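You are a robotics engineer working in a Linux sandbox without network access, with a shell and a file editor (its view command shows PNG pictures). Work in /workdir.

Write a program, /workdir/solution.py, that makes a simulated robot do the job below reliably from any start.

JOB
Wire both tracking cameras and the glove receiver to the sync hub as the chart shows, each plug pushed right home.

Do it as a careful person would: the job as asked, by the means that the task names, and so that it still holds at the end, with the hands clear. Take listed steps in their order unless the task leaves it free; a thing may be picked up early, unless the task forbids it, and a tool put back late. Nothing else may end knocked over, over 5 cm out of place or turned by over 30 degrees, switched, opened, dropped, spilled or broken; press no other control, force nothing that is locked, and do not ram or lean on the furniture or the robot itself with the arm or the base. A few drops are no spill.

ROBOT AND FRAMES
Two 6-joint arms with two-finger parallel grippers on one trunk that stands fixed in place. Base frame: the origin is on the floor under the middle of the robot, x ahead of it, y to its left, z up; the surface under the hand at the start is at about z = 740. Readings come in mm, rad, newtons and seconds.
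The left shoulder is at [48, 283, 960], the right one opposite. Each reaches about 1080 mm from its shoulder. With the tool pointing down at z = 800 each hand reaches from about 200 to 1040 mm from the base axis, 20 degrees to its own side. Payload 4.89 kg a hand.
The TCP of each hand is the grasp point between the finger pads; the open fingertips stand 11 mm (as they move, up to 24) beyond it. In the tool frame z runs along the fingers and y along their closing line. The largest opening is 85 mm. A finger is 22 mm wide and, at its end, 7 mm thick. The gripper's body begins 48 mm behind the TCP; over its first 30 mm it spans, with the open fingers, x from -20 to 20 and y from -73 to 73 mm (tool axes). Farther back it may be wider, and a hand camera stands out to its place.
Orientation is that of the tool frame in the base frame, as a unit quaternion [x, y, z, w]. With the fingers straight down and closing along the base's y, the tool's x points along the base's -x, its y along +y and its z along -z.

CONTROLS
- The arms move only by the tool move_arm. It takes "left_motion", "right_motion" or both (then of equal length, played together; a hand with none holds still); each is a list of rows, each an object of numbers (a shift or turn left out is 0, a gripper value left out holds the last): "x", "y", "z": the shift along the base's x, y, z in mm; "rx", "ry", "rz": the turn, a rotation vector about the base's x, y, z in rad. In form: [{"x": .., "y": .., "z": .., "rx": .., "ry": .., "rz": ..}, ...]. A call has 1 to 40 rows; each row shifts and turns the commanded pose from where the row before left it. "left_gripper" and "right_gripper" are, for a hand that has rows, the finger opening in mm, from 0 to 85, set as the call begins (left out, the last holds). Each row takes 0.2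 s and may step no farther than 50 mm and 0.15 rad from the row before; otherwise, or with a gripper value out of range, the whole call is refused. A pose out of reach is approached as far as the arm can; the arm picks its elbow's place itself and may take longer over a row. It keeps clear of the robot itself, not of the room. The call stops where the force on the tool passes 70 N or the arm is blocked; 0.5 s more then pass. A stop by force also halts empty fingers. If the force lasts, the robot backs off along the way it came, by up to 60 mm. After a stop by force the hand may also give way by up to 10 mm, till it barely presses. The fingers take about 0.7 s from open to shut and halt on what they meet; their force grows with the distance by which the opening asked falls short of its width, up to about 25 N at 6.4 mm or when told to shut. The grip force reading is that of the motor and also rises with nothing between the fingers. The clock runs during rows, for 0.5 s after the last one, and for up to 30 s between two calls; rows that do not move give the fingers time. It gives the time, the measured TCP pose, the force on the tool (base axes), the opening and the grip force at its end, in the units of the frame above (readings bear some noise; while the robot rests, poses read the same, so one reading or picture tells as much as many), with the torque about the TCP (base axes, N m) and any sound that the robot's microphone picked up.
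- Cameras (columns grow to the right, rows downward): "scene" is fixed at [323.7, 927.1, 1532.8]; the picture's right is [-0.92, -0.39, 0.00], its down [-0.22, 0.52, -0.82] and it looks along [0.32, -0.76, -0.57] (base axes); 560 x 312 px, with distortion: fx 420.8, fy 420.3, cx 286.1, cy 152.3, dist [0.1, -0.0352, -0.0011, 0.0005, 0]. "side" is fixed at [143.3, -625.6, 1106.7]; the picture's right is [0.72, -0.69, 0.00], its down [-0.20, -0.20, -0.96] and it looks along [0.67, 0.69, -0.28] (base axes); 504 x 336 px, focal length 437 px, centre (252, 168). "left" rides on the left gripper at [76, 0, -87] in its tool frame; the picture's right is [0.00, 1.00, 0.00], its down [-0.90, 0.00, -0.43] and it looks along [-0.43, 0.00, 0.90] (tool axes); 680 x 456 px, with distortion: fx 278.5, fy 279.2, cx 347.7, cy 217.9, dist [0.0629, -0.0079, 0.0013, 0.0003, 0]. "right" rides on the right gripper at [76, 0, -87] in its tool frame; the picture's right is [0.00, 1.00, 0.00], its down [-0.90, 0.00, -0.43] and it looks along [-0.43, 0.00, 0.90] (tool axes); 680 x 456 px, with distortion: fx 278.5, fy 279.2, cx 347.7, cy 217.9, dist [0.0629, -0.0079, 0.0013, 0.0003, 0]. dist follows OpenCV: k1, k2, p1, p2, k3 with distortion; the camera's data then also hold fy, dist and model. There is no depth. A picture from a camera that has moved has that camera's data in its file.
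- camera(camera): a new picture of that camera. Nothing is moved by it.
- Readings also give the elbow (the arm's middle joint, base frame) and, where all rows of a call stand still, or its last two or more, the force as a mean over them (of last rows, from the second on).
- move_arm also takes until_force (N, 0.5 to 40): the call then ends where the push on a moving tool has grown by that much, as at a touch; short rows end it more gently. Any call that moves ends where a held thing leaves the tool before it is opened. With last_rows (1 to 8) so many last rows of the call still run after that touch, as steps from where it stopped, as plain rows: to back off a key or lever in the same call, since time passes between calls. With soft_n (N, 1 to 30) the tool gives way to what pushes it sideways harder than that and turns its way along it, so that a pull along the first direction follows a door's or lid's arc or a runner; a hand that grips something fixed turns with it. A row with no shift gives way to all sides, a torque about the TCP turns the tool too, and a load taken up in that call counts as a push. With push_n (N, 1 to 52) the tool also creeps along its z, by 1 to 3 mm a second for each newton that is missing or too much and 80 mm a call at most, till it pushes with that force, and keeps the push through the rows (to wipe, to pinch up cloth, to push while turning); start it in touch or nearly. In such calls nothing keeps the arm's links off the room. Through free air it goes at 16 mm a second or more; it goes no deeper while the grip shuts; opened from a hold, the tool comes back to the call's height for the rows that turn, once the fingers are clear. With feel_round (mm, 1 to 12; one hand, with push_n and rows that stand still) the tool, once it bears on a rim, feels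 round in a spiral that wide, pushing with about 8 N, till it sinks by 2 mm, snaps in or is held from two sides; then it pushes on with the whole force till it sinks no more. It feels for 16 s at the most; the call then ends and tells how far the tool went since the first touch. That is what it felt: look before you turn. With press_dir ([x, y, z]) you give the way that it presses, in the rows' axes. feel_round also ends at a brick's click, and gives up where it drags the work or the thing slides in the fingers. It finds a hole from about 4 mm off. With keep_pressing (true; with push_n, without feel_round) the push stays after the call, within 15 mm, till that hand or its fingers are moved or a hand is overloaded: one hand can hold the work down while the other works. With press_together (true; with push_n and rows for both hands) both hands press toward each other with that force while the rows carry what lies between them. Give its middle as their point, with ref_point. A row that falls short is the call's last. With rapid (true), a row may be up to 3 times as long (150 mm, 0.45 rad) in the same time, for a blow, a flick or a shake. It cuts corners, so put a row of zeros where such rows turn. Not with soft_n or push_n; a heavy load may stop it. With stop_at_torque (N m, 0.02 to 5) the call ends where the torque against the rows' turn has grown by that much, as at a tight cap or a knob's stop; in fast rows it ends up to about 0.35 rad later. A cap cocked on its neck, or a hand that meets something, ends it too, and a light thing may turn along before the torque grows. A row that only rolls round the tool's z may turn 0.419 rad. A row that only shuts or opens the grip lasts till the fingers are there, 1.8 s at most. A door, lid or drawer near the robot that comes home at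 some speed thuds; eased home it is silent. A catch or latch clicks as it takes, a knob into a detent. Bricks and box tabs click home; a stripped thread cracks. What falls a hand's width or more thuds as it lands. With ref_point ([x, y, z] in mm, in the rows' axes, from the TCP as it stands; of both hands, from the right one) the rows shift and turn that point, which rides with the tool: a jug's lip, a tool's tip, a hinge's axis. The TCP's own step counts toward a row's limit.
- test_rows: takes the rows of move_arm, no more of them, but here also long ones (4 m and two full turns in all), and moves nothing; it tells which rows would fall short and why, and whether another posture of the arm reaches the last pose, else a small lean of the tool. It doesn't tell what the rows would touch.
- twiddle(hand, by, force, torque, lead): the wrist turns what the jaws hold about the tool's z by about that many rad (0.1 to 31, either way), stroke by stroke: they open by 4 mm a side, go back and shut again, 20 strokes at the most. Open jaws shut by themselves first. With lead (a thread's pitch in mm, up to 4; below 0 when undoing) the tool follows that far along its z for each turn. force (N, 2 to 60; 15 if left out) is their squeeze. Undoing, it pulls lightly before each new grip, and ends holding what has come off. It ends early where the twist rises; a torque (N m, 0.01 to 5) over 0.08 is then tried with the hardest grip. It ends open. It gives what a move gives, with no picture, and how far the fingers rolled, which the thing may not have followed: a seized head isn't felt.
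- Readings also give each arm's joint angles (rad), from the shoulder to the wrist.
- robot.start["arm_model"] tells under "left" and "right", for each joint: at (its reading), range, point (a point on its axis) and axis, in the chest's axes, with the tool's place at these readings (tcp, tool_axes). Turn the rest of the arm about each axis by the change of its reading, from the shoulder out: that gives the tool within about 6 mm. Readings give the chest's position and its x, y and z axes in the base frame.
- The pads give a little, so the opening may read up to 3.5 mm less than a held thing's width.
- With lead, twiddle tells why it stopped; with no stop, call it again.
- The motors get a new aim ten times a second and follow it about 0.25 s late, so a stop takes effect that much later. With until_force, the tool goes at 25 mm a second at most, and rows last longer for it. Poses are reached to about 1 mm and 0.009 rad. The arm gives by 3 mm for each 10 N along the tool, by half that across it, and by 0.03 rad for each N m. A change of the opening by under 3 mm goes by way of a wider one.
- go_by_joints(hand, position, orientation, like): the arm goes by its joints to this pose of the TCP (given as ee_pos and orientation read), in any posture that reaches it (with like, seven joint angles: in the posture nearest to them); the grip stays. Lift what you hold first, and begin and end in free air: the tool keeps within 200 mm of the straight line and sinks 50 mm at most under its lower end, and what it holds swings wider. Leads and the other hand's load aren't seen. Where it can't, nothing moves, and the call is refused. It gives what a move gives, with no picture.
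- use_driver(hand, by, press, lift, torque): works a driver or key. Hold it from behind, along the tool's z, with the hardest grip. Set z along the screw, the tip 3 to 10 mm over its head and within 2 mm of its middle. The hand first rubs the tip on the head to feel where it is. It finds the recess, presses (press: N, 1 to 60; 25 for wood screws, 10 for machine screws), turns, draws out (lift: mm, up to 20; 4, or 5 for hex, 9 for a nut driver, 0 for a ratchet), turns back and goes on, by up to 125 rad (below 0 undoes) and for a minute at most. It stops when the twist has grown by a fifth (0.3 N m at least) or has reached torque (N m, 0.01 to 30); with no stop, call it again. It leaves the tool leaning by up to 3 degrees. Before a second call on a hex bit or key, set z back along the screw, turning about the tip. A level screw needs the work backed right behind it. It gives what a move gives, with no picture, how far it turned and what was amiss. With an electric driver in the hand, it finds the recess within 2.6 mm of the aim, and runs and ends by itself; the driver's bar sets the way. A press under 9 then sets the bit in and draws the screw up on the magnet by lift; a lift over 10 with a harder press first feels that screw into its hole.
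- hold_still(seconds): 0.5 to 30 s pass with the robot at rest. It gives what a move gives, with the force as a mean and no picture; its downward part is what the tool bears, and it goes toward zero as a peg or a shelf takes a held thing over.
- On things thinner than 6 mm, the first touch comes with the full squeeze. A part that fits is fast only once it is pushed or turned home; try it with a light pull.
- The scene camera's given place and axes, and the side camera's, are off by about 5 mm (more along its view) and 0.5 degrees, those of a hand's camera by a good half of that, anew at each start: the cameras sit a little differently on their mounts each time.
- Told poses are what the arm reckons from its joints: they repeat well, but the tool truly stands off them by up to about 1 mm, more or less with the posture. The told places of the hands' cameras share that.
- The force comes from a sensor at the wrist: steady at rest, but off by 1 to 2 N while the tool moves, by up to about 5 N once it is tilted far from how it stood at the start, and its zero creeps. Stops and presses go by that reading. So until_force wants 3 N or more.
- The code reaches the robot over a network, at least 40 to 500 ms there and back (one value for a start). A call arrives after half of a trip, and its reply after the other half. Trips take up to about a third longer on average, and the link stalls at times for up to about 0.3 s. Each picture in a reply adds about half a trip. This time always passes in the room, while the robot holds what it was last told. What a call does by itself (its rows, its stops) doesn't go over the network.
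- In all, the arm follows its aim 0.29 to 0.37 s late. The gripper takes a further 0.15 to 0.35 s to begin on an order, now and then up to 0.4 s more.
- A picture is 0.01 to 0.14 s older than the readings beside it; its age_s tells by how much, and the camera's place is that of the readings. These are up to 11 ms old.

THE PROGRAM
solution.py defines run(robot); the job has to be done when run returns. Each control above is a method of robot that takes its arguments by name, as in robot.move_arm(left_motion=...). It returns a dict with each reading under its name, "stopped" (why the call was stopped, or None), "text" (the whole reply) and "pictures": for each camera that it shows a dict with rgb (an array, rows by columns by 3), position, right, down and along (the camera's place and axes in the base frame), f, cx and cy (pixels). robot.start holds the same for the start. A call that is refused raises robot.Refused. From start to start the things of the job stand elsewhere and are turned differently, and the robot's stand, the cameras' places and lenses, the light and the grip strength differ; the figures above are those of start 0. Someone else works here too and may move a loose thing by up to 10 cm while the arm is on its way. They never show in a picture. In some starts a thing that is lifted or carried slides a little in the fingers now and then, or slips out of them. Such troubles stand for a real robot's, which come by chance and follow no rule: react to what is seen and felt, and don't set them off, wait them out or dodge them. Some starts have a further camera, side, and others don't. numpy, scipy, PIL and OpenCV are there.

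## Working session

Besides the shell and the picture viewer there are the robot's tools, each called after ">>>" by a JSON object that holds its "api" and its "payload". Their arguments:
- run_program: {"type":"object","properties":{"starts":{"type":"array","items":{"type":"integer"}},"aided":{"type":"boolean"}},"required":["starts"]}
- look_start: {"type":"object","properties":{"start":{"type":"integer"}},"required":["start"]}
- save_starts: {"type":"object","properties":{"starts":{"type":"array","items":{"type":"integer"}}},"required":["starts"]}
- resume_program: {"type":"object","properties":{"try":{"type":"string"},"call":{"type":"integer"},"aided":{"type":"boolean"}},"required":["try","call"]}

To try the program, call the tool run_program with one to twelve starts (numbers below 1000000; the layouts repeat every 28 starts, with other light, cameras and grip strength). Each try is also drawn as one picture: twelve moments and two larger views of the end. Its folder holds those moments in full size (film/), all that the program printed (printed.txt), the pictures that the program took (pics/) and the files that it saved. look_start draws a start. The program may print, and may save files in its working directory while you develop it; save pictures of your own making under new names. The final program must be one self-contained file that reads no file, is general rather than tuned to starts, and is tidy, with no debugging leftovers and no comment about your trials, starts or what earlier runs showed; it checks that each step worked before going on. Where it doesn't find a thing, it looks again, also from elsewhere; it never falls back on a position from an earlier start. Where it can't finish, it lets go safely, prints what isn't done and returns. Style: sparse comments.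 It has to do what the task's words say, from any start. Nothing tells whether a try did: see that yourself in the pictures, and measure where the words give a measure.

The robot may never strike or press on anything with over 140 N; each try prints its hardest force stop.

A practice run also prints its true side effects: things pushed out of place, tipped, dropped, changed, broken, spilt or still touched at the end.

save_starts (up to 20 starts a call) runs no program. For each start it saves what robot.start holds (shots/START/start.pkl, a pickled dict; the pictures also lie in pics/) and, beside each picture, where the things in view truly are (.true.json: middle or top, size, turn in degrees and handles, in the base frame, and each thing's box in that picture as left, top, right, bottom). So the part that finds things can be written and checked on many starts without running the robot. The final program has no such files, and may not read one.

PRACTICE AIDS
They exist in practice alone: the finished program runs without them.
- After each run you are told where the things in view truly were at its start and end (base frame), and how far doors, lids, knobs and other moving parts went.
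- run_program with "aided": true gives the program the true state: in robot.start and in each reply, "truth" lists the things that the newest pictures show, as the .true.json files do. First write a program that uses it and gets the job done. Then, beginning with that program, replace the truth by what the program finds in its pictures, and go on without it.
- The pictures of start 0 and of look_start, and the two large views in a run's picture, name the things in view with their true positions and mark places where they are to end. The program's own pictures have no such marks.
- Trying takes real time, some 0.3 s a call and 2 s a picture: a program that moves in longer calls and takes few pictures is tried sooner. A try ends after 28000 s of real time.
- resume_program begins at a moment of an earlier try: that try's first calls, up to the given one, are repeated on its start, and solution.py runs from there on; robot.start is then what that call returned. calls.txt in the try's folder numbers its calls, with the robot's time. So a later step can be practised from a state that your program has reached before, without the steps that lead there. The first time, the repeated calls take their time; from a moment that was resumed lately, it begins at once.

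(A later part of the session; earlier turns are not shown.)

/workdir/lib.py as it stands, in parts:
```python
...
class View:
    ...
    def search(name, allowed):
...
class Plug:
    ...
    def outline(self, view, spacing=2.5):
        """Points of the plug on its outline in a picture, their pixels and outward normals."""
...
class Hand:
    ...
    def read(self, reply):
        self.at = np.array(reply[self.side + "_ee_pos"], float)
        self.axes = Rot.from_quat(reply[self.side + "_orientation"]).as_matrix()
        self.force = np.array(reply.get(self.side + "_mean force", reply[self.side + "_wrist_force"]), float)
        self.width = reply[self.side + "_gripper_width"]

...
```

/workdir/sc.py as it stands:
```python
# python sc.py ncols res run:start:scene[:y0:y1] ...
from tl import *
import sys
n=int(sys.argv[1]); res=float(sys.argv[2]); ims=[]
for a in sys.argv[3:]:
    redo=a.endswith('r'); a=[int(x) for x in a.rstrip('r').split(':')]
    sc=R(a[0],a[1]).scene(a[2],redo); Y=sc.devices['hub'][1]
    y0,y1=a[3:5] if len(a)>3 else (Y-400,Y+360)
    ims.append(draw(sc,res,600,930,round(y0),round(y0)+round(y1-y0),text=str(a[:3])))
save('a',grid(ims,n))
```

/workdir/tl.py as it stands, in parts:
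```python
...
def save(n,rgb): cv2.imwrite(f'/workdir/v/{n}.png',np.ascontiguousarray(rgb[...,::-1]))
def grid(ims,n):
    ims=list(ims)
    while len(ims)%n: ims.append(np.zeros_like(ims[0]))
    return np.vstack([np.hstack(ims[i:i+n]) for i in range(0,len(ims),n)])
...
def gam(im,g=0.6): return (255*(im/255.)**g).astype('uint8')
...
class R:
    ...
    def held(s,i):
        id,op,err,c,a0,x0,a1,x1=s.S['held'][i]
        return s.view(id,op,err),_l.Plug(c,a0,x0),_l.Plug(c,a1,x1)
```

View /workdir/v/a.png

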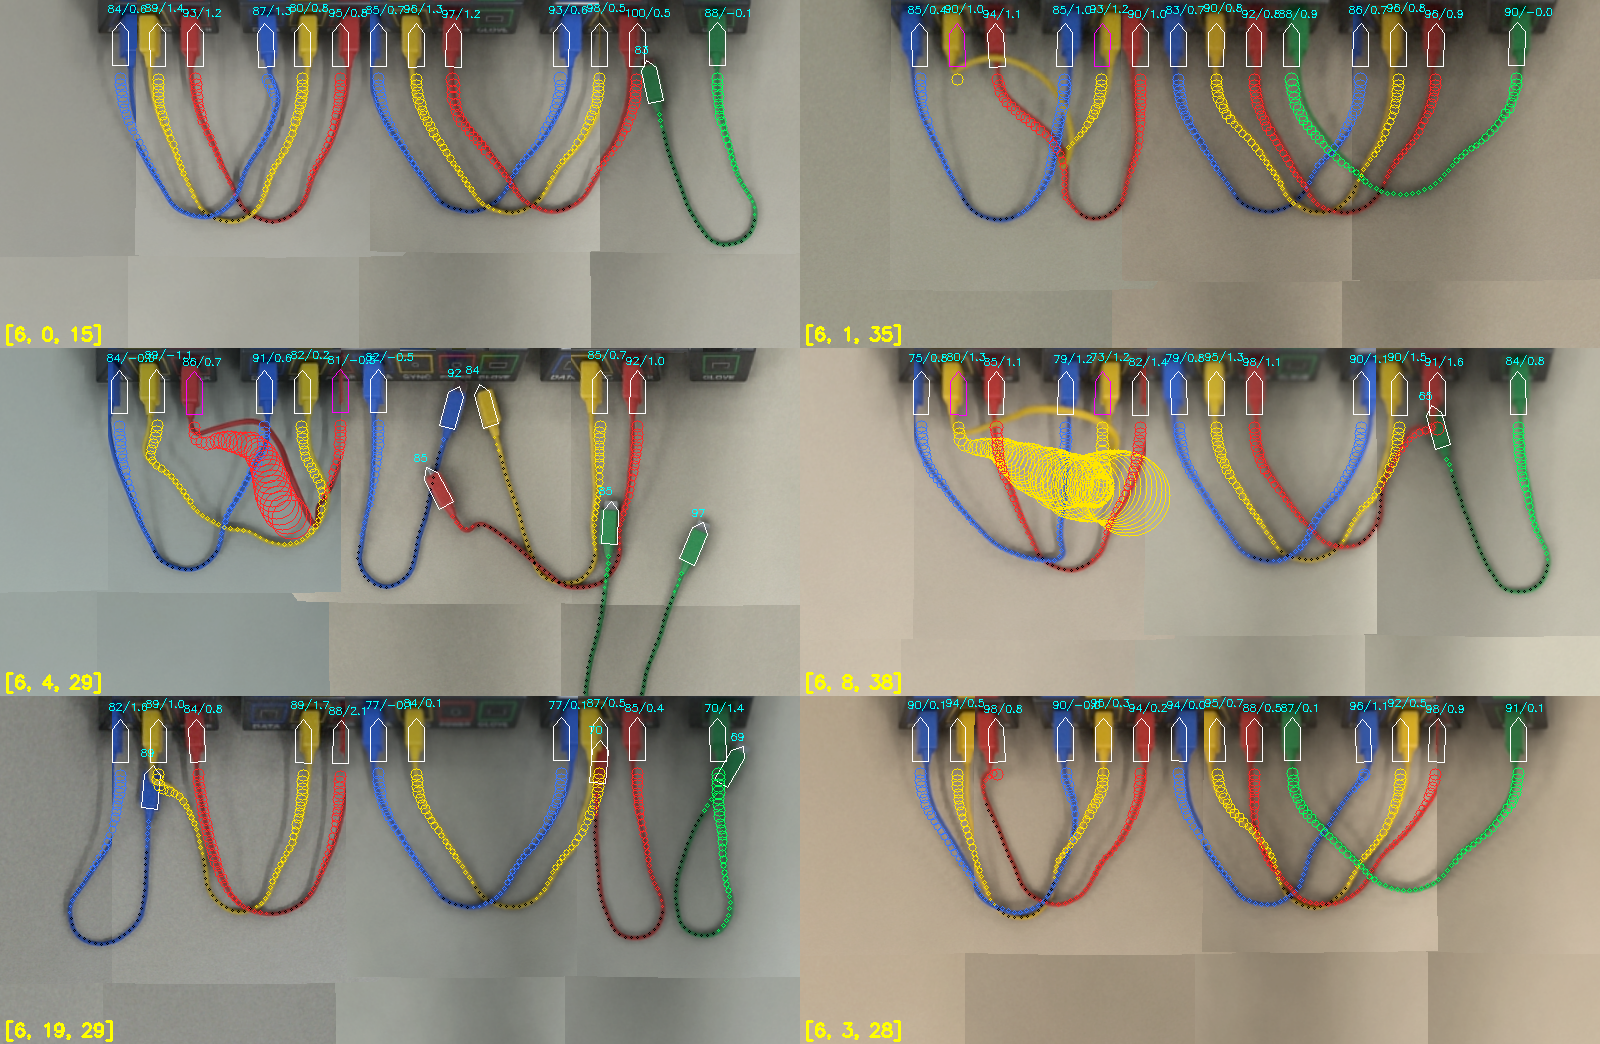

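```bash
cd /workdir && cat > lg.sh <<'E'
# sh lg.sh run start : compact event list
grep -E "^\[[0-9]+ [0-9]+s\] [A-Z]" runs/$(printf %03d $1)_start$2/log.txt | sed -E 's/^\[([0-9]+) [0-9]+s\]/\1/; s/ plugs 14 unpaired 0//; s/ gaps.*//; s/([0-9])\.[0-9]*([], ])/\1\2/g; s/  */ /g; s/left camera/LC/g; s/right camera/RC/g; s/glove receiver/G/g; s/[(),'"'"']//g; s/\[ /[/g; s/ \]/]/g' | awk '/SCENE/{printf "\n%s",$0;next}{$1="";printf " |%s",$0}' | sed 's/SCENE /s/'; echo
E
for s in 1 8 19; do sh lg.sh 6 $s | cut -c1-200 | head -32; done
```

```text
47 s0 | STEP red [842 79 747] 21 hub 2 left 0 25 [[-2 -0 -4]] | SNAP hub 2
72 s1 | STEP yellow [843 233 747] 19 LC 1 left 0 25 [[-2 -0 -4]] | SNAP LC 1
96 s2 | STEP red [824 128 747] 20 LC 2 left 0 25 [[-2 -0 -4]] | SNAP LC 2
121 s3 | STEP yellow [861 185 747] 7 hub 1 left 3 25 [[-10 0 -1]] | SNAP hub 1
146 s4 | PUSH HOME LC 2 1.96
168 s5 | PUSH HOME hub 2 1.69
190 s6 | STEP yellow [863 -50 747] -15 hub 4 right 0 25 [[-2 0 -4]] | NOSNAP hub 4
215 s7 | PUSH HOME hub 4 5.77
237 s8 | STEP blue [856 334 747] -34 LC 0 left 0 25 [[-2 -0 -4]] | SNAP LC 0
262 s9 | STEP red [829 -208 747] 27 RC 2 right 0 25 [[-2 -0 -4]] | SNAP RC 2
289 s10 | PUSH HOME RC 2 1.61
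311 s11 | STEP red [830 -131 747] 35 hub 5 right 0 25 [[-2 -0 -4]] | SNAP hub 5
338 s12 | STEP yellow [850 -100 748] -21 RC 1 right 0 25 [[-2 -0 -4]] | NOSNAP RC 1
363 s13 | PUSH HOME RC 1 5.06
385 s14 | STEP green [864 -342 746] -3 G 0 right 0 25 [[-2 0 -4]] | SNAP G 0
410 s15 | STEP blue [757 27 748] 4 hub 3 left 0 25 [[-2 0 -4]] | SNAP hub 3
435 s16 | STEP blue [766 -57 748] -9 RC 0 right 4 25 [[-6 -14 9] [-6 0 9] [-6 0 -4]] | SETBACK the fingers met something on the way in
452 s17 plugs 12 unpaired 2 | PUSH HOME hub 5 1.83
474 s18 plugs 13 unpaired 1 | STEP blue [870 264 748] 15 hub 0 None | DRAG [[765 243 740]] [-68 34 0] 4.65
492 s19 | STEP blue [773 -78 747] -65 RC 0 right 2 25 [[14 -0 -4] [-2 0 -4]] | SNAP RC 0
517 s20 | STEP blue [828 246 748] -14 hub 0 left 4 25 [[-22 14 9] [-22 0 9] [-22 0 -4] [-2 0 -4]] | SNAP hub 0
542 s21 plugs 14 unpaired 2 | STEP green [867 -286 747] -18 hub 6 None | DRAG [[810 -267 740]] [-59 -32 0] 2.79
560 s22 plugs 14 unpaired 2 | STEP green [874 -289 748] -27 hub 6 None | DRAG [[826 -263 740]] [-59 36 0] 3.38
578 s23 plugs 14 unpaired 2 | STEP green [859 -234 747] 6 hub 6 right 3 25 [[-10 0 -1]] | SNAP hub 6
603 s24 plugs 14 unpaired 2 | SETBACK no loose end is found
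615 s25 plugs 14 unpaired 2 | SETBACK no loose end is found
627 s26 plugs 14 unpaired 2 | PUSH HOME LC 1 1.72
649 s27 plugs 14 unpaired 2 | SETBACK no loose end is found
661 s28 plugs 14 unpaired 2 | SETBACK no loose end is found
673 s29 plugs 14 unpaired 2 | SETBACK no loose end is found
685 s30 plugs 14 unpaired 2 | SETBACK no loose end is found

47 s0 | STEP red [855 110 748] -18 hub 2 left 0 25 [[-2 0 -4]] | SNAP hub 2
72 s1 | PUSH HOME hub 2 1.89
94 s2 | STEP red [874 159 748] -17 LC 2 left 0 25 [[-2 0 -4]] | SNAP LC 2
119 s3 | STEP blue [816 21 748] 1 hub 3 left 0 25 [[-2 -0 -4]] | SNAP hub 3
143 s4 | PUSH HOME LC 2 1.71
165 s5 | STEP blue [834 -44 748] -29 RC 0 right 0 25 [[-2 0 -4]] | SNAP RC 0
190 s6 plugs 13 unpaired 1 | STEP red [802 -221 748] 27 RC 2 right 0 25 [[-2 0 -4]] | SNAP RC 2
215 s7 plugs 13 unpaired 1 | PUSH HOME RC 2 1.68
237 s8 plugs 13 unpaired 1 | STEP red [827 -116 748] 28 hub 5 right 3 21 [[20 0 -4] [-2 -0 -4]] | SNAP hub 5
264 s9 plugs 13 unpaired 1 | PUSH HOME hub 5 2.04
286 s10 plugs 13 unpaired 1 | STEP green [847 -352 745] 23 G 0 right 0 25 [[-2 -1 2]] | SETBACK the plug is no longer where it was
302 s11 | STEP yellow [763 222 748] 5 LC 1 left 0 25 [[-2 1 0]] | NOSNAP LC 1
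329 s12 plugs 13 unpaired 1 | STEP yellow [858 241 748] -15 LC 1 left 0 21 [[-2 0 -4]] | NOSNAP LC 1
354 s13 | PUSH HOME LC 1 2.6
376 s14 plugs 13 unpaired 1 | STEP yellow [759 125 748] -51 hub 1 left 0 21 [[-2 0 -4]] | NOSNAP hub 1
401 s15 plugs 13 unpaired 1 | PUSH HOME hub 1 3.49
423 s16 plugs 13 unpaired 1 | PUSH HOME RC 2 1.69
445 s17 plugs 13 unpaired 1 | STEP blue [846 372 748] -18 LC 0 left 0 25 [[-2 0 -4]] | SNAP LC 0
469 s18 | STEP yellow [746 -125 748] -5 RC 1 right 1 21 [[1 0 -4]] | NOSNAP RC 1
494 s19 | PUSH HOME RC 1 5.24
516 s20 | STEP yellow [789 -48 748] 48 hub 4 right 3 25 [[-2 14 9] [-2 -0 9] [-2 -0 -4]] | NOSNAP hub 4
543 s21 | PUSH HOME hub 4 5.96
565 s22 | STEP green [846 -352 746] 24 G 0 right 2 25 [[13 -1 0] [-2 -1 0]] | SNAP G 0
590 s23 | STEP blue [861 307 748] 38 hub 0 None | DRAG [[799 261 740]] [-54 0 0] 3.18
608 s24 | STEP blue [870 281 748] 23 hub 0 None | DRAG [[820 261 740]] [-60 28 0] 3.05
626 s25 | STEP blue [870 285 747] 29 hub 0 None | DRAG [[746 233 740]] [-69 -7 0] 5.61
644 s26 | STEP blue [791 232 748] -35 hub 0 left 4 25 [[-22 9 9] [-22 -0 9] [-22 -0 -4] [-2 -0 -4]] | SNAP hub 0
669 s27 plugs 14 unpaired 2 | PUSH HOME LC 1 1.63
691 s28 plugs 14 unpaired 2 | PUSH HOME hub 1 1.46
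713 s29 plugs 14 unpaired 2 | PUSH HOME hub 5 0.99
735 s30 plugs 14 unpaired 2 | PUSH HOME RC 1 1.69

47 s0 | STEP blue [838 71 748] 27 hub 3 left 0 25 [[-2 -0 -4]] | SNAP hub 3
71 s1 | STEP blue [870 26 747] 19 RC 0 right 0 25 [[-2 -0 -4]] | SNAP RC 0
95 s2 | STEP red [876 273 748] -27 LC 2 left 0 25 [[-6 0 -2]] | SNAP LC 2
122 s3 | STEP yellow [726 139 748] -3 hub 1 left 0 25 [[-2 -0 -4]] | NOSNAP hub 1
147 s4 | PUSH HOME hub 1 4.22
169 s5 | STEP red [852 226 748] -5 hub 2 left 0 25 [[-2 0 -3]] | SNAP hub 2
193 s6 | STEP yellow [795 254 747] 54 LC 1 left 3 25 [[40 9 7] [40 -0 7] [40 -0 -4] [-2 -0 -4]] | SNAP LC 1
218 s7 | PUSH HOME hub 2 1.66
240 s8 | STEP blue [764 369 746] 22 LC 0 left 0 25 [[-2 0 -3]] | SNAP LC 0
264 s9 | STEP yellow [766 -12 748] 16 RC 1 right 1 21 [[-2 0 -4]] | NOSNAP RC 1
291 s10 | PUSH HOME RC 1 1.89
313 s11 | PUSH HOME LC 1 1.66
335 s12 | PUSH HOME hub 2 1.62
357 s13 | STEP yellow [760 20 747] 6 hub 4 left 2 25 [[20 0 -4] [-2 0 -4]] | SETBACK the fingers met something on the way in
374 s14 | STEP yellow [770 34 747] 51 hub 4 left 4 21 [[-22 9 9] [-22 -0 9] [-22 -0 -4] [-2 -0 -4]] | NOSNAP hub 4
401 s15 | PUSH HOME hub 4 4.36
423 s16 | STEP red [739 -185 748] -25 RC 2 right 0 25 [[-2 0 -4]] | SNAP RC 2
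448 s17 | STEP green [845 -304 746] -16 G 0 right 0 25 [[-2 -0 -0]] | SNAP G 0
473 s18 | STEP blue [867 312 748] 15 hub 0 None | DRAG [[768 292 740]] [-67 35 0] 4.48
491 s19 | STEP blue [836 297 749] -11 hub 0 left 4 21 [[-22 12 11] [-22 -1 9] [-22 0 -3] [-2 0 -3]] | SETBACK the lead was held back
511 s20 | PUSH HOME LC 1 1.95
533 s21 | PUSH HOME hub 1 1.66
555 s22 | PUSH HOME hub 2 1.79
577 s23 | PUSH HOME hub 1 1.67
599 s24 | PUSH HOME hub 2 1.57
621 s25 | PUSH HOME hub 2 1.74
643 s26 | PUSH HOME hub 1 1.6
665 s27 | PUSH HOME hub 2 1.75
687 s28 | PUSH HOME hub 1 1.61
709 s29
```

```bash
cd /workdir && grep -A14 "SCENE 20 " runs/006_start1/log.txt | tail -13 | cut -c1-170 | sed 's/  */ /g'; grep -A14 "SCENE 26 " runs/006_start8/log.txt | grep fit | cut -c1-60;  grep -A9 "SCENE 19 " runs/006_start19/log.txt | tail -8| cut -c1-200 | sed 's/  */ /g'; cat > hd.py <<'E'
# python hd.py ncols run:start:heldindex|pN ...  full hand pictures
from tl import *
import sys
ims=[]
for a in sys.argv[2:]:
    b=a.split(':'); r=R(int(b[0]),int(b[1]))
    if b[2][0]=='p': im=gam(cv2.imread(r.files[int(b[2][1:])])[...,::-1],.75)
    else:
        v,p,q=r.held(int(b[2])); im=gam(v.rgb,.75)
        for uv in q.outline(v,5)[1]: cv2.circle(im,tuple(np.rint(uv).astype(int).tolist()),0,(255,255,255),-1)
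    im=np.ascontiguousarray(im[::-1,::-1][60:,80:-80]); cv2.putText(im,a,(5,20),0,.6,(255,255,0),2); ims.append(im)
save('a',grid(ims,int(sys.argv[1])))
E
```

```text
[519 1154s] fit 51 (241, 'left') d [-0.22 0.55 -0.05] [-0.1 0.11 0.21] in tool [-2.79 0.66 71.32] 0.8
[520 1161s] mv l [822.6 248.7 766.5] [-0.83 0.25 -1.04] F [-0.5 0.3 -1.1] w 24.8 
[521 1164s] mv l [823.5 249.2 766.6] [0.9 0.5 0.1] F [-0.69 -0.73 -0.63] w 14.7 
[522 1166s] fit 52 (242, 'left') d [ 2.27 0.44 -2.04] [-0.26 -2.04 -0.01] in tool [-4.83 0.44 20.86] 0.82
[523 1189s] mv l [860.1 143.1 790.9] [-0.2 0.36 0.52] F [-0.41 1.35 -0.76] w 14.7 
[524 1191s] fit 53 (243, 'left') d [ 0.29 -0.09 -0.29] [ 0.09 1.56 -0.46] in tool [-5.1 0.35 21.17] 0.82
[524 1191s] frames [0.22 0.26 0.06] 100
[525 1197s] mv l [868.8 143. 790.6] [-1.01 0.1 -1.29] F [-2.1 1.49 -1.54] w 14.7 
[525 1197s] entered 3.84 1.69 side [ 3.84 0.02 -0.73] [-1.69 0.14 -0.78]
[526 1203s] mv l [877.8 143. 790.4] [-3.65 0.1 -1.49] F [-10.59 2.45 0. ] w 14.7 ['heard: snap']
[527 1206s] mv l [879.1 142.6 790.6] [-5.35 -0.3 -1.29] F [-17.93 4.07 1.08] w 14.7 
[528 1208s] mv l [878.8 142.7 790.3] [-1.3 -0.2 -1.59] F [-2.9 2.4 -1.9] w 14.7 
[528 1208s] SNAP ('hub', 0)
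[646 1472s]   fit 61 (299, 'left') d [-0.18 -0.23 -0.08] [-0
[649 1482s]   fit 62 (300, 'left') d [ 0.48 -0.1  -0.23] [ 0
[651 1504s]   fit 63 (301, 'left') d [ 0.14  0.03 -0.02] [ 0
[493 1183s] fit 49 (231, 'left') d [-0.43 -0.12 -0.02] [-0.61 0.25 0.78] in tool [-2.08 -1.16 70.72] 0.73
[494 1190s] mv l [829.9 297. 768.2] [-0.98 0.99 -0.46] F [-2.5 -1.3 -1.2] w 20.8 
[495 1193s] mv l [830.1 296.8 769.3] [ 0.2 -0.2 1.1] F [-2.44 -1.67 -0.45] w 15.8 
[496 1195s] fit 50 (232, 'left') d [ 3.25 0.05 -4.12] [-1. -1.25 0.7 ] in tool [-6.09 0.05 25.37] 0.65
[497 1200s] mv l [828.7 297.1 788.8] [-29.94 105.1 -5.46] F [-2.5 -2.3 -2.8] w 15.2 ['stopped in row 3 (left hand): the force on the tool changed by as much as was asked; the commanded pose now l
[497 1200s] SETBACK the lead was held back
[498 1203s] mv l [829.3 297.2 789. ] [0.6 0.1 0.2] F [-1.91 -1.39 -1.77] w 21.1 
[499 1205s] mv l [824.3 293.6 890.1] [0.14 0.29 0.1 ] F [-1.3 -0.3 -0.4] w 21.1 
```

```bash
cd /workdir && python hd.py 3 6:1:51 6:1:52 6:1:53 6:8:61 6:8:62 6:8:63 6:19:49 6:19:50 6:1:p246
```

```text
(no output)
```

View /workdir/v/a.png

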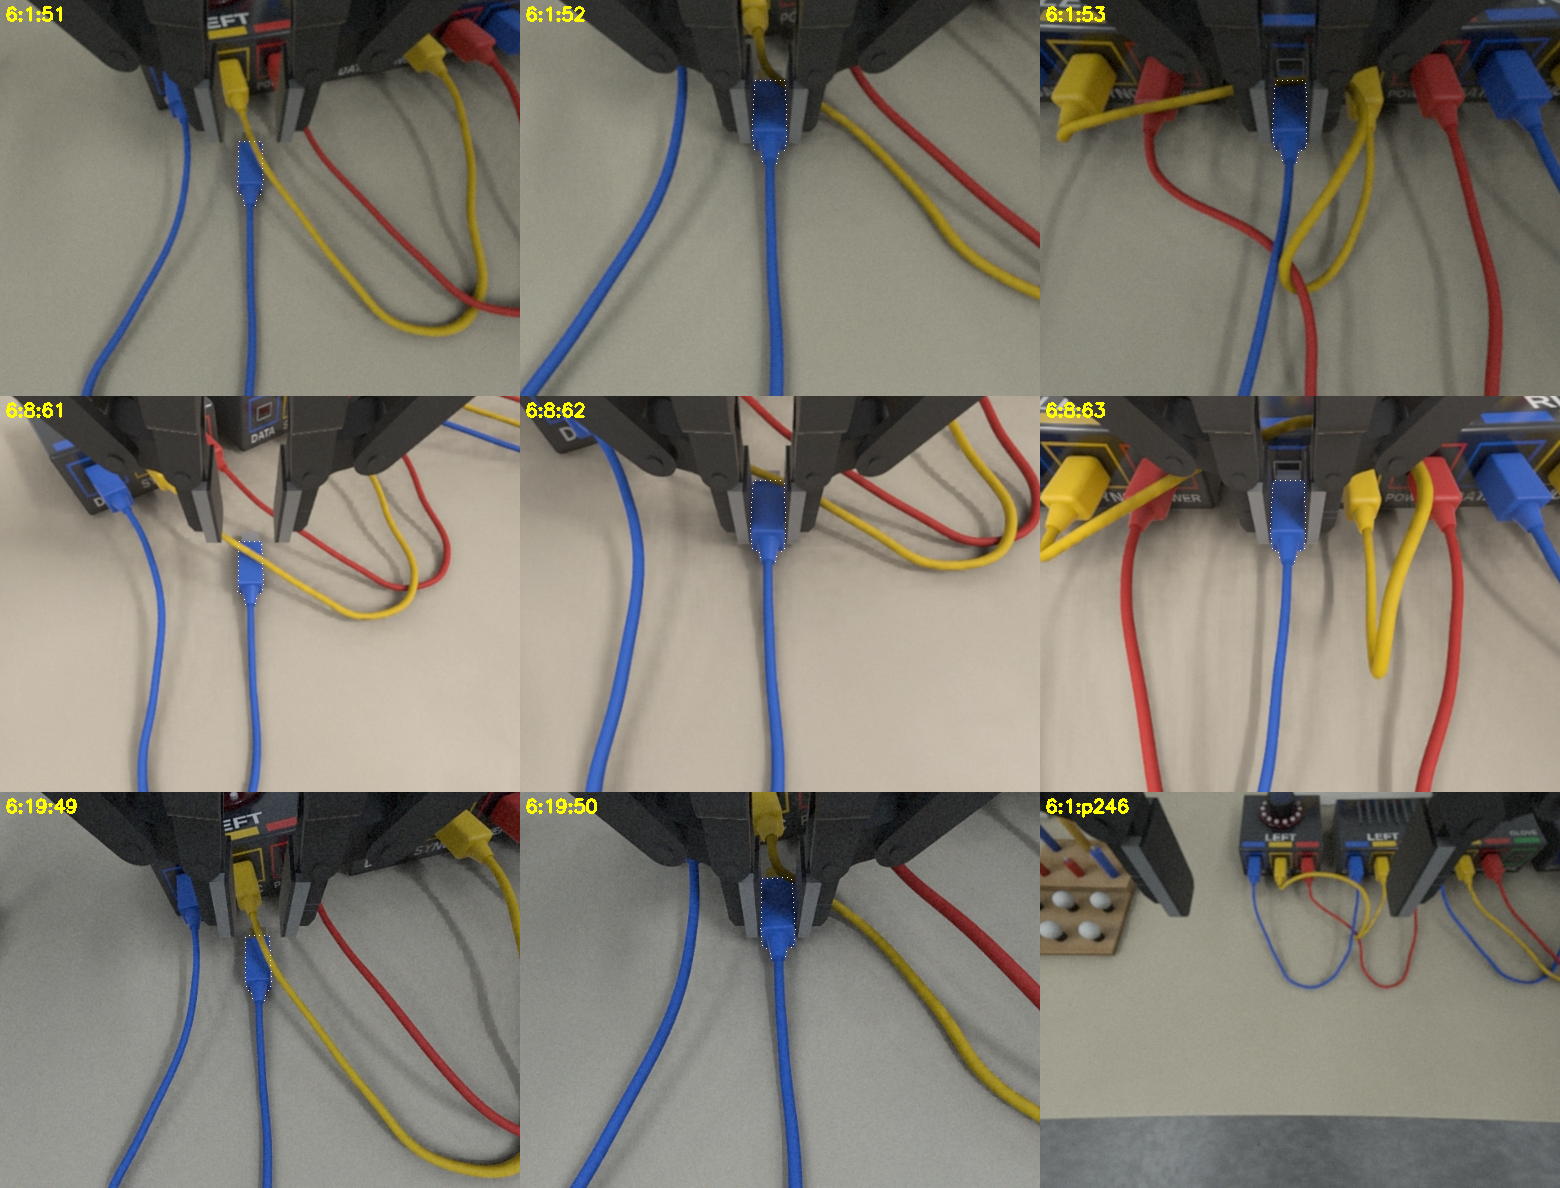

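```bash
cd /workdir && for s in 4 3; do sh lg.sh 6 $s | cut -c1-190 | head -29 | tail -22; done; grep -n "70 N\|force" runs/006_start4/log.txt | cut -c1-220; grep -B1 "did not shut" runs/006_start4/log.txt | grep mv | cut -c1-120 | head -4
```

```text
194 s6 plugs 14 unpaired 2 | STEP blue [836 -43 747] -22 RC 0 right 4 25 [[-32 9 7] [-32 0 7] [-32 0 -4] [-2 0 -4]] | SETBACK the lead was held back
214 s7 plugs 14 unpaired 2 | PUSH HOME hub 5 2.34
236 s8 plugs 14 unpaired 2 | STEP blue [848 -37 746] -21 RC 0 right 4 25 [[-16 -0 -2] [-6 0 -2]] | SETBACK the lead was held back
256 s9 plugs 13 unpaired 1 | PUSH HOME hub 5 2.13
278 s10 | STEP blue [854 -39 746] -23 RC 0 right 4 25 [[-10 0 -1]] | SETBACK the fingers did not shut on the plug alone
296 s11 plugs 14 unpaired 2 | STEP yellow [776 215 747] -26 LC 1 left 0 25 [[-2 0 -4]] | SNAP LC 1
321 s12 | STEP yellow [783 157 746] -53 hub 1 left 0 25 [[-2 -0 -3]] | NOSNAP hub 1
346 s13 plugs 13 unpaired 1 | PUSH HOME hub 1 3.82
368 s14 | STEP red [844 151 746] 25 LC 2 left 0 25 [[-2 0 -3]] | SNAP LC 2
393 s15 | STEP blue [693 255 746] 43 LC 0 left 0 25 [[-2 -0 -3]] | SNAP LC 0
417 s16 plugs 13 unpaired 1 | STEP blue [757 168 747] 37 hub 0 left 4 25 [[30 9 4] [30 -0 4] [29 -0 -4] [-2 -0 -4]] | SETBACK the fingers met something on the way in
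434 s17 plugs 13 unpaired 1 | STEP blue [767 180 747] -17 hub 0 left 1 21 [[-2 -0 -4]] | SNAP hub 0
459 s18 plugs 13 unpaired 3 | STEP yellow [870 -67 746] 3 hub 4 right 7 25 [[-10 -14 12] [-10 -0 12] [-10 -0 -0]] | SETBACK the fingers did not shut on the plug alone
477 s19 plugs 13 unpaired 3 | STEP blue [869 -34 746] -16 RC 0 right 0 25 [[-2 0 -3]] | SETBACK the fingers did not shut on the plug alone
495 s20 plugs 13 unpaired 3 | STEP blue [870 -34 746] -16 RC 0 right 3 25 [[-6 -0 -2]] | SETBACK the fingers did not shut on the plug alone
513 s21 plugs 14 unpaired 2 | PUSH HOME RC 2 1.31 | SETBACK the fingers did not shut on the plug alone
531 s22 plugs 14 unpaired 2 | PUSH HOME RC 2 0.47 | SETBACK the fingers did not shut on the plug alone
549 s23 plugs 14 unpaired 2 | PUSH HOME RC 2 0.64 | SETBACK the fingers did not shut on the plug alone
567 s24 plugs 14 unpaired 2 | PUSH HOME RC 2 1.0 | SETBACK the fingers did not shut on the plug alone
585 s25 plugs 13 unpaired 3 | STEP blue [869 -34 746] -16 RC 0 right 6 25 [[-10 9 12] [-10 0 12] [-10 0 -0]] | SETBACK the fingers did not shut on the plug alone
603 s26 plugs 14 unpaired 2 | PUSH HOME RC 2 0.73 | SETBACK the fingers did not shut on the plug alone
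621 s27 plugs 14 unpaired 2 | PUSH HOME RC 2 0.61 | SETBACK the fingers did not shut on the plug alone
197 s6 | STEP red [858 -226 747] -1 hub 5 right 0 25 [[-2 0 -2]] | SNAP hub 5
222 s7 | STEP yellow [811 -131 747] 20 hub 4 right 0 25 [[-2 -0 -4]] | SNAP hub 4
246 s8 | STEP green [777 -372 746] 1 G 0 right 0 25 [[-2 0 -3]] | SNAP G 0
271 s9 | STEP green [849 -277 747] 13 hub 6 right 2 21 [[-6 0 -3]] | SETBACK the lead was held back
291 s10 | PUSH HOME RC 2 2.56
313 s11 | STEP green [857 -280 746] 13 hub 6 right 2 25 [[-6 -0 -2]] | SETBACK the fingers met something on the way in
330 s12 | STEP green [857 -279 747] 14 hub 6 right 4 25 [[-26 -9 11] [-26 -0 11] [-26 -0 -2] [-6 -0 -2]] | SNAP hub 6
355 s13 | STEP blue [708 249 747] 19 LC 0 left 0 25 [[-2 -0 -4]] | SNAP LC 0
380 s14 | STEP blue [724 200 747] 19 hub 0 left 3 25 [[-6 0 0]] | SNAP hub 0
405 s15 | STEP yellow [861 152 747] 5 hub 1 left 8 25 [[-30 -20 10] [-30 0 10] [-30 0 -1] [-10 0 -1]] | SETBACK the lead was held back
425 s16 plugs 13 unpaired 1 | PUSH HOME LC 2 3.24
447 s17 | STEP yellow [869 162 747] 3 hub 1 None | SETBACK the plug cannot be reached
459 s18 plugs 13 unpaired 1 | STEP yellow [869 162 747] 2 hub 1 None | SETBACK the plug cannot be reached
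471 s19 | STEP yellow [869 162 747] 4 hub 1 None | SETBACK the plug cannot be reached
483 s20 | STEP yellow [869 162 747] 4 hub 1 None | DRAG [[827 159 741]] [-40 -35 0] 6.79
501 s21 | PUSH HOME RC 2 1.66
523 s22 | STEP yellow [834 109 746] -14 hub 1 left 3 25 [[-2 9 9] [-2 0 9] [-2 0 -3]] | SNAP hub 1
548 s23 | STEP yellow [870 -188 747] -5 RC 1 None | DRAG [[716 -149 740]] [-0 54 0] 10.63
566 s24 | STEP yellow [841 -203 747] -29 RC 1 right 4 25 [[-6 -14 11] [-6 0 11] [-6 0 -2]] | SETBACK the fingers met something on the way in
583 s25 | STEP yellow [842 -204 746] -28 RC 1 right 2 21 [[-6 -0 -0]] | SETBACK the fingers met something on the way in
600 s26 | STEP yellow [842 -204 746] -29 RC 1 right 4 21 [[-10 0 -3]] | SETBACK the fingers met something on the way in
617 s27 | STEP yellow [842 -204 747] -29 RC 1 right 5 25 [[-26 -9 11] [-26 0 11] [-26 0 -2] [-6 0 -2]] | SNAP RC 1
104:[200 437s]    mv r [831.4 -40.6 789.5] [-31.88  98.66  -1.63] F [-2.1 -1.  -0.5] w 14.8 ['stopped in row 3 (right hand): the force on the tool changed by as much as was asked; the commanded pose now l']
126:[242 537s]    mv r [835.9 -34.8 785.8] [-18.89 104.59  -5.89] F [-0.5 -1.9 -1.1] w 14.8 ['stopped in row 3 (right hand): the force on the tool changed by as much as was asked; the commanded pose now l']
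145:[282 633s]    mv r [836.8 -31.5 770.8] [-1.2  2.   1.8] F [-22.53  -2.98  27.91] w 8.8 ['stops so far: 1, the hardest at 105 N', 'stopped in row 1 (right hand): the force on the tool passed its limit at 105 N (the re
290:[420 1091s]    mv l [777.6 192.6 778.8] [22.54 25.61 11.52] F [0.3 1.5 0.7] w 25.2 ['stops so far: 1, the hardest at 105 N', 'stopped in row 19 (left hand): the force on the tool changed by as much as was asked; the 
[282 633s]    mv r [836.8 -31.5 770.8] [-1.2  2.   1.8] F [-22.53  -2.98  27.91] w 8.8 ['stops so far: 1, the hardest at
[463 1234s]    mv r [852.9 -68.5 768.1] [-0.1 -0.1 -0.1] F [ 0.43 -0.91  0.69] w 7.2 ['stops so far: 1, the hardest at 1
[481 1289s]    mv r [865.6 -34.4 767.4] [0.1 0.  0.1] F [ 0.78 -0.55  0.36] w 7.2 ['stops so far: 1, the hardest at 105 
[499 1336s]    mv r [858.5 -32.6 766.9] [-0.1  0.   0.1] F [ 0.98 -0.51 -0.22] w 7.2 ['stops so far: 1, the hardest at 1
```

```bash
cd /workdir && sed -n 141,149p runs/006_start4/log.txt | cut -c1-520 | sed 's/  */ /g'; grep -E "^\[(479|480|481|515|517) " runs/006_start4/log.txt | cut -c1-110
```

```text
[278 613s] SCENE 10 plugs 14 unpaired 0 gaps [-0.36 0.31 -0.13 -0.2 0.36]
[278 614s] STEP blue [854.31 -39.23 746.91] -23 ('right camera', 0) ('right', 4.5, 25, ([[-10. , 0. , -1.03]]))
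[280 622s] fit 25 (135, 'right') d [ 1.39 -0.82 0.08] [-0.55 0.24 0.6 ] in tool [-11.05 -1.25 77.62] 0.92
[281 627s] mv r [838. -33.5 769. ] [ 0.51 -0.39 1.2 ] F [-1.2 -1. 2.2] w 25.2 
[282 633s] mv r [836.8 -31.5 770.8] [-1.2 2. 1.8] F [-22.53 -2.98 27.91] w 8.8 ['stops so far: 1, the hardest at 105 N', 'stopped in row 1 (right hand): the force on the tool passed its limit at 105 N (the readings are from after th']
[282 633s] SETBACK the fingers did not shut on the plug alone
[283 646s] mv r [838.2 -32.3 773.9] [ 1.4 -0.8 3.1] F [ 0.36 -1.09 -1.05] w 7.6 ['stops so far: 1, the hardest at 105 N']
[284 650s] mv r [818.7 -24.8 888.9] [-0.68 0.09 -1.1 ] F [ 0.8 -1.1 -0.5] w 7.6 ['stops so far: 1, the hardest at 105 N']
[285 652s] mv l [825.1 354.1 971.3] [-0.44 -0.24 -0.59] F [ 0.1 0.7 -0.5] w 84.8 ['stops so far: 1, the hardest at 105 N']
[479 1285s]   fit 45 (227, 'right') d [ 1.13 -0.7   0.  ] [-1.08 -0.13  0.56] in tool [-3.05 -0.82 73.73] 0.98
[480 1288s]    mv r [865.5 -34.4 767.3] [-0.72 -0.44  0.75] F [ 0.7 -0.3  0.4] w 7.2 ['stops so far: 1, the ha
[481 1289s]    mv r [865.6 -34.4 767.4] [0.1 0.  0.1] F [ 0.78 -0.55  0.36] w 7.2 ['stops so far: 1, the harde
[481 1289s] SETBACK the fingers did not shut on the plug alone
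[515 1377s]   fit 47 (245, 'right') d [ 0.88  0.01 -0.12] [-0.1   0.18 -0.23] in tool [-2.61 -0.29 54.59] 1.0
[517 1380s]    mv r [ 879.3 -210.9  789.2] [-0.1  0.1  0.1] F [ 0.56  0.1  -0.36] w 7.2 ['stops so far: 1, the
[517 1380s] SETBACK the fingers did not shut on the plug alone
```

```bash
cd /workdir && python hd.py 3 6:4:25 6:4:45 6:4:p137; grep -E "^ *(28[0-6])\b" runs/006_start4/calls.txt | cut -c1-400
```

```text
280 501.1 s camera
281 504.6 s move_arm
282 506.1 s move_arm
283 512.5 s move_arm
284 514.8 s move_arm
285 517.0 s move_arm
286 517.4 s camera
```

View /workdir/v/a.png

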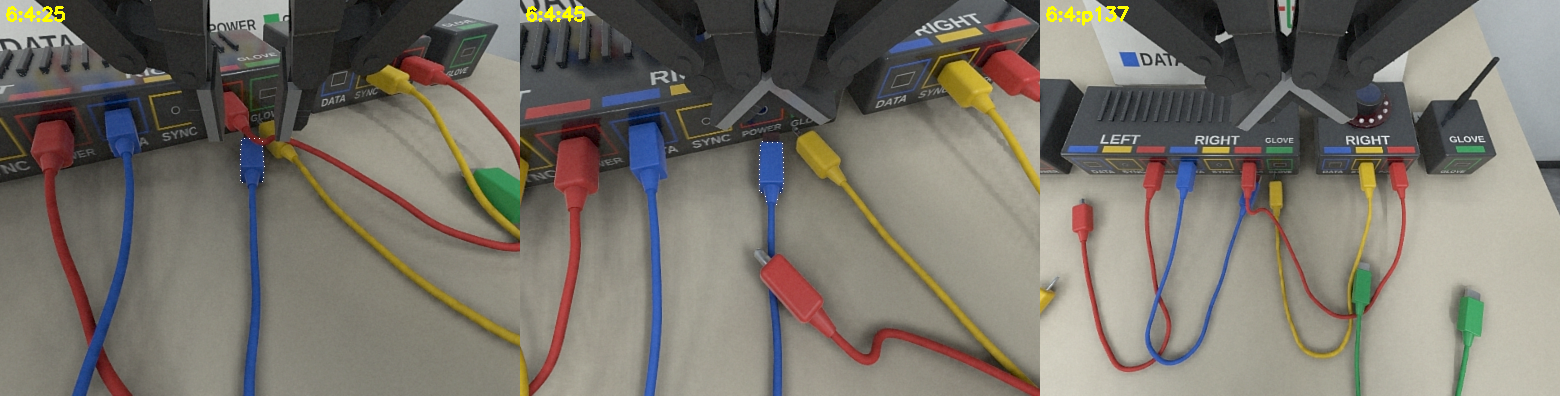

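```bash
cd /workdir && cat > mates.py <<'E'
from tl import *
from lib import *
import glob,sys
def data(runs):
    out=[]
    for run in runs:
      for d in sorted(glob.glob(f'runs/{run:03d}_start*')):
        S=pickle.load(open(d+'/state.pkl','rb'))['scenes']
        for i,(a,b) in enumerate(zip(S,S[1:])):
            pa={p['port'] for p in a['plugs']}
            for q in b['plugs']:
                if q['port'] and q['port'] not in pa and q['mate'] is not None and not b['plugs'][q['mate']]['port']:
                    m1=b['plugs'][q['mate']]
                    import re
                    L=open(d+'/log.txt').read().split('SCENE %d '%i)[1].split('\n')[1]
                    if 'STEP' not in L: continue
                    at=np.array([float(x) for x in re.search(r'STEP \w+ \[([^]]*)',L).group(1).split()])
                    p0=min(a['plugs'],key=lambda p:np.linalg.norm(p['at']-at))
                    if p0['mate'] is None: continue
                    out.append((d[5:],i,p0,a['plugs'][p0['mate']],q,m1))
    return out
yaw=lambda p:np.arctan2(p['axes'][1,0],p['axes'][0,0])
if __name__=='__main__':
    rows=[]
    for d,i,p0,m0,p1,m1 in data([int(x) for x in sys.argv[1:]]):
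        s=np.sign(m0['at'][1]-p0['at'][1]); f=lambda p:(p['at'][0],s*(p['at'][1]-p1['at'][1]),s*np.degrees(yaw(p)))
        rows.append((f(m0)[1],'%s s%-2d c%d plug %4.0f %4.0f %3.0f  mate %4.0f %4.0f %3.0f -> %4.0f %4.0f %3.0f z%3.0f'%(d[9:].ljust(2),i,p0['colour'],*f(p0),*f(m0),*f(m1),m1['at'][2]-740)))
    for r in sorted(rows): print(r[1])
E
python mates.py 6
```

```text
8  s17 c0 plug  847  -91  18  mate  830  -41  18 ->  861  -26 -38 z  9
8  s22 c3 plug  847  -66  24  mate  825  -19  24 ->  869    3 -23 z  5
19 s17 c3 plug  845  -67 -16  mate  856  -15 -13 ->  860  -11 -31 z  9
1  s8  c0 plug  856  -53  34  mate  826  -10  34 ->  867   17 -15 z  8
1  s14 c3 plug  865  -57  -3  mate  865   -4  -2 ->  867   -1 -18 z  8
19 s8  c0 plug  765  -40 -22  mate  784    8 -22 ->  868   18 -14 z  8
3  s8  c3 plug  777  -35   1  mate  776   18   2 ->  849   60  13 z  8
0  s14 c3 plug  713  -31 -18  mate  728   19 -17 ->  849   62  13 z  8
19 s16 c2 plug  740  -25 -25  mate  762   19 -24 ->  864   36  -4 z  9
3  s13 c0 plug  708  -19 -19  mate  725   31 -19 ->  725   31 -19 z  7
19 s2  c2 plug  876  -15  27  mate  853   31  27 ->  853   32   5 z  9
3  s5  c2 plug  858  -18   2  mate  858   34   1 ->  859   34  -1 z  7
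19 s3  c1 plug  727  -18  -3  mate  730   34  -3 ->  775   60  18 z  8
8  s6  c2 plug  803  -12  27  mate  779   34  26 ->  827   93  27 z  8
4  s1  c2 plug  791  -19  -3  mate  817   35  -3 ->  857   49  -1 z  7
0  s12 c2 plug  815   -7  19  mate  797   41  19 ->  834   78  24 z  9
3  s2  c1 plug  857  -10   0  mate  856   42  -0 ->  861   43  -6 z  7
1  s9  c2 plug  830    2  27  mate  806   48  27 ->  831   79  34 z  8
3  s0  c2 plug  859    1  24  mate  838   48  23 ->  840   50  15 z  7
0  s3  c1 plug  852    7  33  mate  824   50  33 ->  825   54  20 z  8
1  s0  c2 plug  842    8  21  mate  824   57  21 ->  824   58  20 z  8
19 s0  c0 plug  838   13 -27  mate  861   60 -27 ->  871   58 -19 z  8
1  s1  c1 plug  844   12 -19  mate  860   61 -18 ->  861   60  -7 z  8
4  s5  c0 plug  788   15 -18  mate  804   64 -18 ->  837   79  22 z  7
8  s3  c0 plug  816   15  -1  mate  816   67  -1 ->  834   80  30 z  9
0  s0  c2 plug  870   15  -1  mate  871   67  -1 ->  871   67  -1 z  8
3  s3  c0 plug  841   17 -15  mate  855   67 -15 ->  856   65  -2 z  8
0  s7  c0 plug  778   22  -4  mate  780   74  -2 ->  819   87  32 z  8
4  s11 c1 plug  776   31  26  mate  753   77  26 ->  784   89  53 z  7
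4  s0  c2 plug  855   29  14  mate  842   79  14 ->  842   79  14 z  6
8  s0  c2 plug  856   38 -18  mate  873   88 -19 ->  875   87 -17 z  8
1  s15 c0 plug  758    8  -4  mate  767   93   9 ->  767   93   9 z  8
0  s6  c1 plug  778   44  16  mate  763   94  17 ->  776  107  43 z  9
8  s18 c1 plug  747   48  -5  mate  752  100  -6 ->  790  125  49 z  8
1  s6  c1 plug  864   50  15  mate  850  101  16 ->  851  100  21 z  8
4  s3  c1 plug  840   49   3  mate  838  101   3 ->  870  109   3 z  6
0  s10 c0 plug  760  -47  -0  mate  740  104  33 ->  740  104  33 z  8
4  s15 c0 plug  694   27 -43  mate  758  113 -36 ->  758  113 -37 z  8
8  s12 c1 plug  859    4  15  mate  760  119  50 ->  760  120  51 z  8
3  s7  c1 plug  811   81 -20  mate  829  129 -19 ->  870  137   4 z  8
19 s9  c1 plug  766  112  16  mate  760  145   6 ->  760  145   7 z  8
4  s25 c0 plug  870  177 -16  mate  885  246   0 ->  794  189  28 z 11
4  s20 c0 plug  870  177 -16  mate  885  247   0 ->  794  189  28 z 10
```

```bash
cd /workdir && grep -oh "heard: [^']*" runs/006_*/log.txt | sort | uniq -c; python sc.py 3 0.7 6:8:6:-420:-50 6:8:12:60:430 6:8:15:-420:-50 6:4:13:-300:70 6:4:16:-300:70 6:1:17:-20:350 6:1:17:-350:20 6:3:16:-70:300 6:4:6:0:370
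```

```text
      1 heard: pop
     75 heard: snapTraceback (most recent call last):
  File "/workdir/sc.py", line 9, in <module>
    ims.append(draw(sc,res,600,930,round(y0),round(y0)+round(y1-y0),text=str(a[:3])))
               ~~~~^^^^^^^^^^^^^^^^^^^^^^^^^^^^^^^^^^^^^^^^^^^^^^^^^^^^^^^^^^^^^^^^^
  File "/workdir/tl.py", line 58, in draw
    for q in p.cable: cv2.circle(im,T(q),int(1+(q[2]-742)/5),COL[p.colour] if q[2]>745.5 else (0,0,0),1)
                      ~~~~~~~~~~^^^^^^^^^^^^^^^^^^^^^^^^^^^^^^^^^^^^^^^^^^^^^^^^^^^^^^^^^^^^^^^^^^^^^^^^
cv2.error: OpenCV(4.12.0) /io/opencv/modules/imgproc/src/drawing.cpp:1912: error: (-215:Assertion failed) radius >= 0 && thickness <= MAX_THICKNESS && 0 <= shift && shift <= XY_SHIFT in function 'circle'
```

View /workdir/v/a.png

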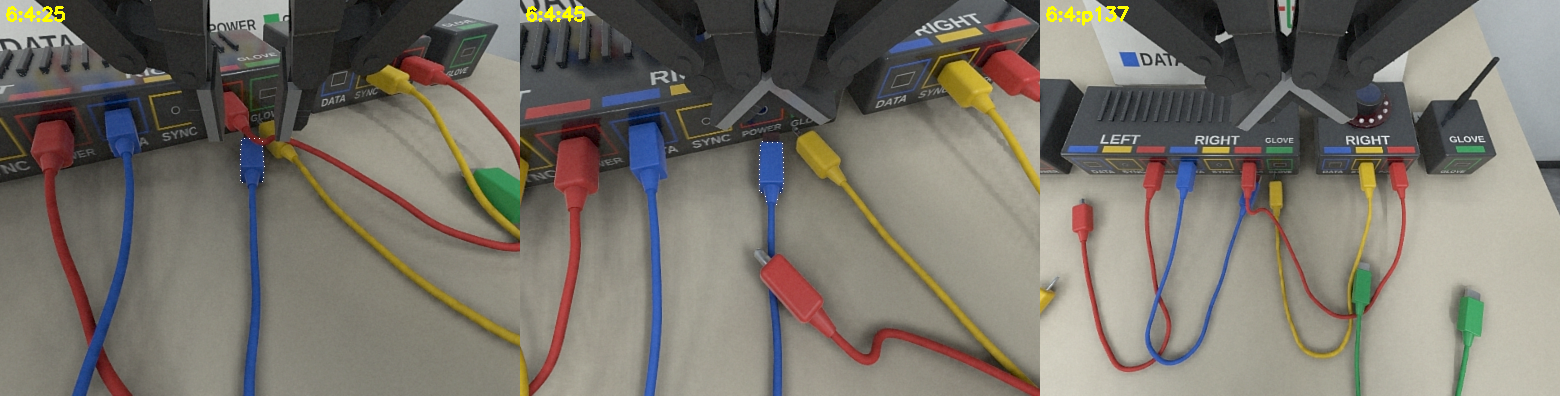

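```bash
cd /workdir && grep -h "heard: pop" runs/006_*/log.txt | cut -c1-250; sed -i 's/int(1+(q\[2\]-742)\/5)/int(np.clip(1+(q[2]-742)\/6,0,8))/' tl.py; rm v/a.png; python sc.py 3 0.7 6:8:6:-420:-50 6:8:12:60:430 6:8:15:-420:-50 6:4:13:-300:70 6:4:16:-300:70 6:1:17:-20:350 6:1:17:-350:20 6:3:16:-70:300 6:4:6:0:370
```

```text
[465 1250s]    mv r [831.4 -70.3 890.5] [ 0.48 -0.76  0.5 ] F [ 0.2 -1.2 -1.1] w 7.2 ['heard: pop', 'stops so far: 1, the hardest at 105 N']
```

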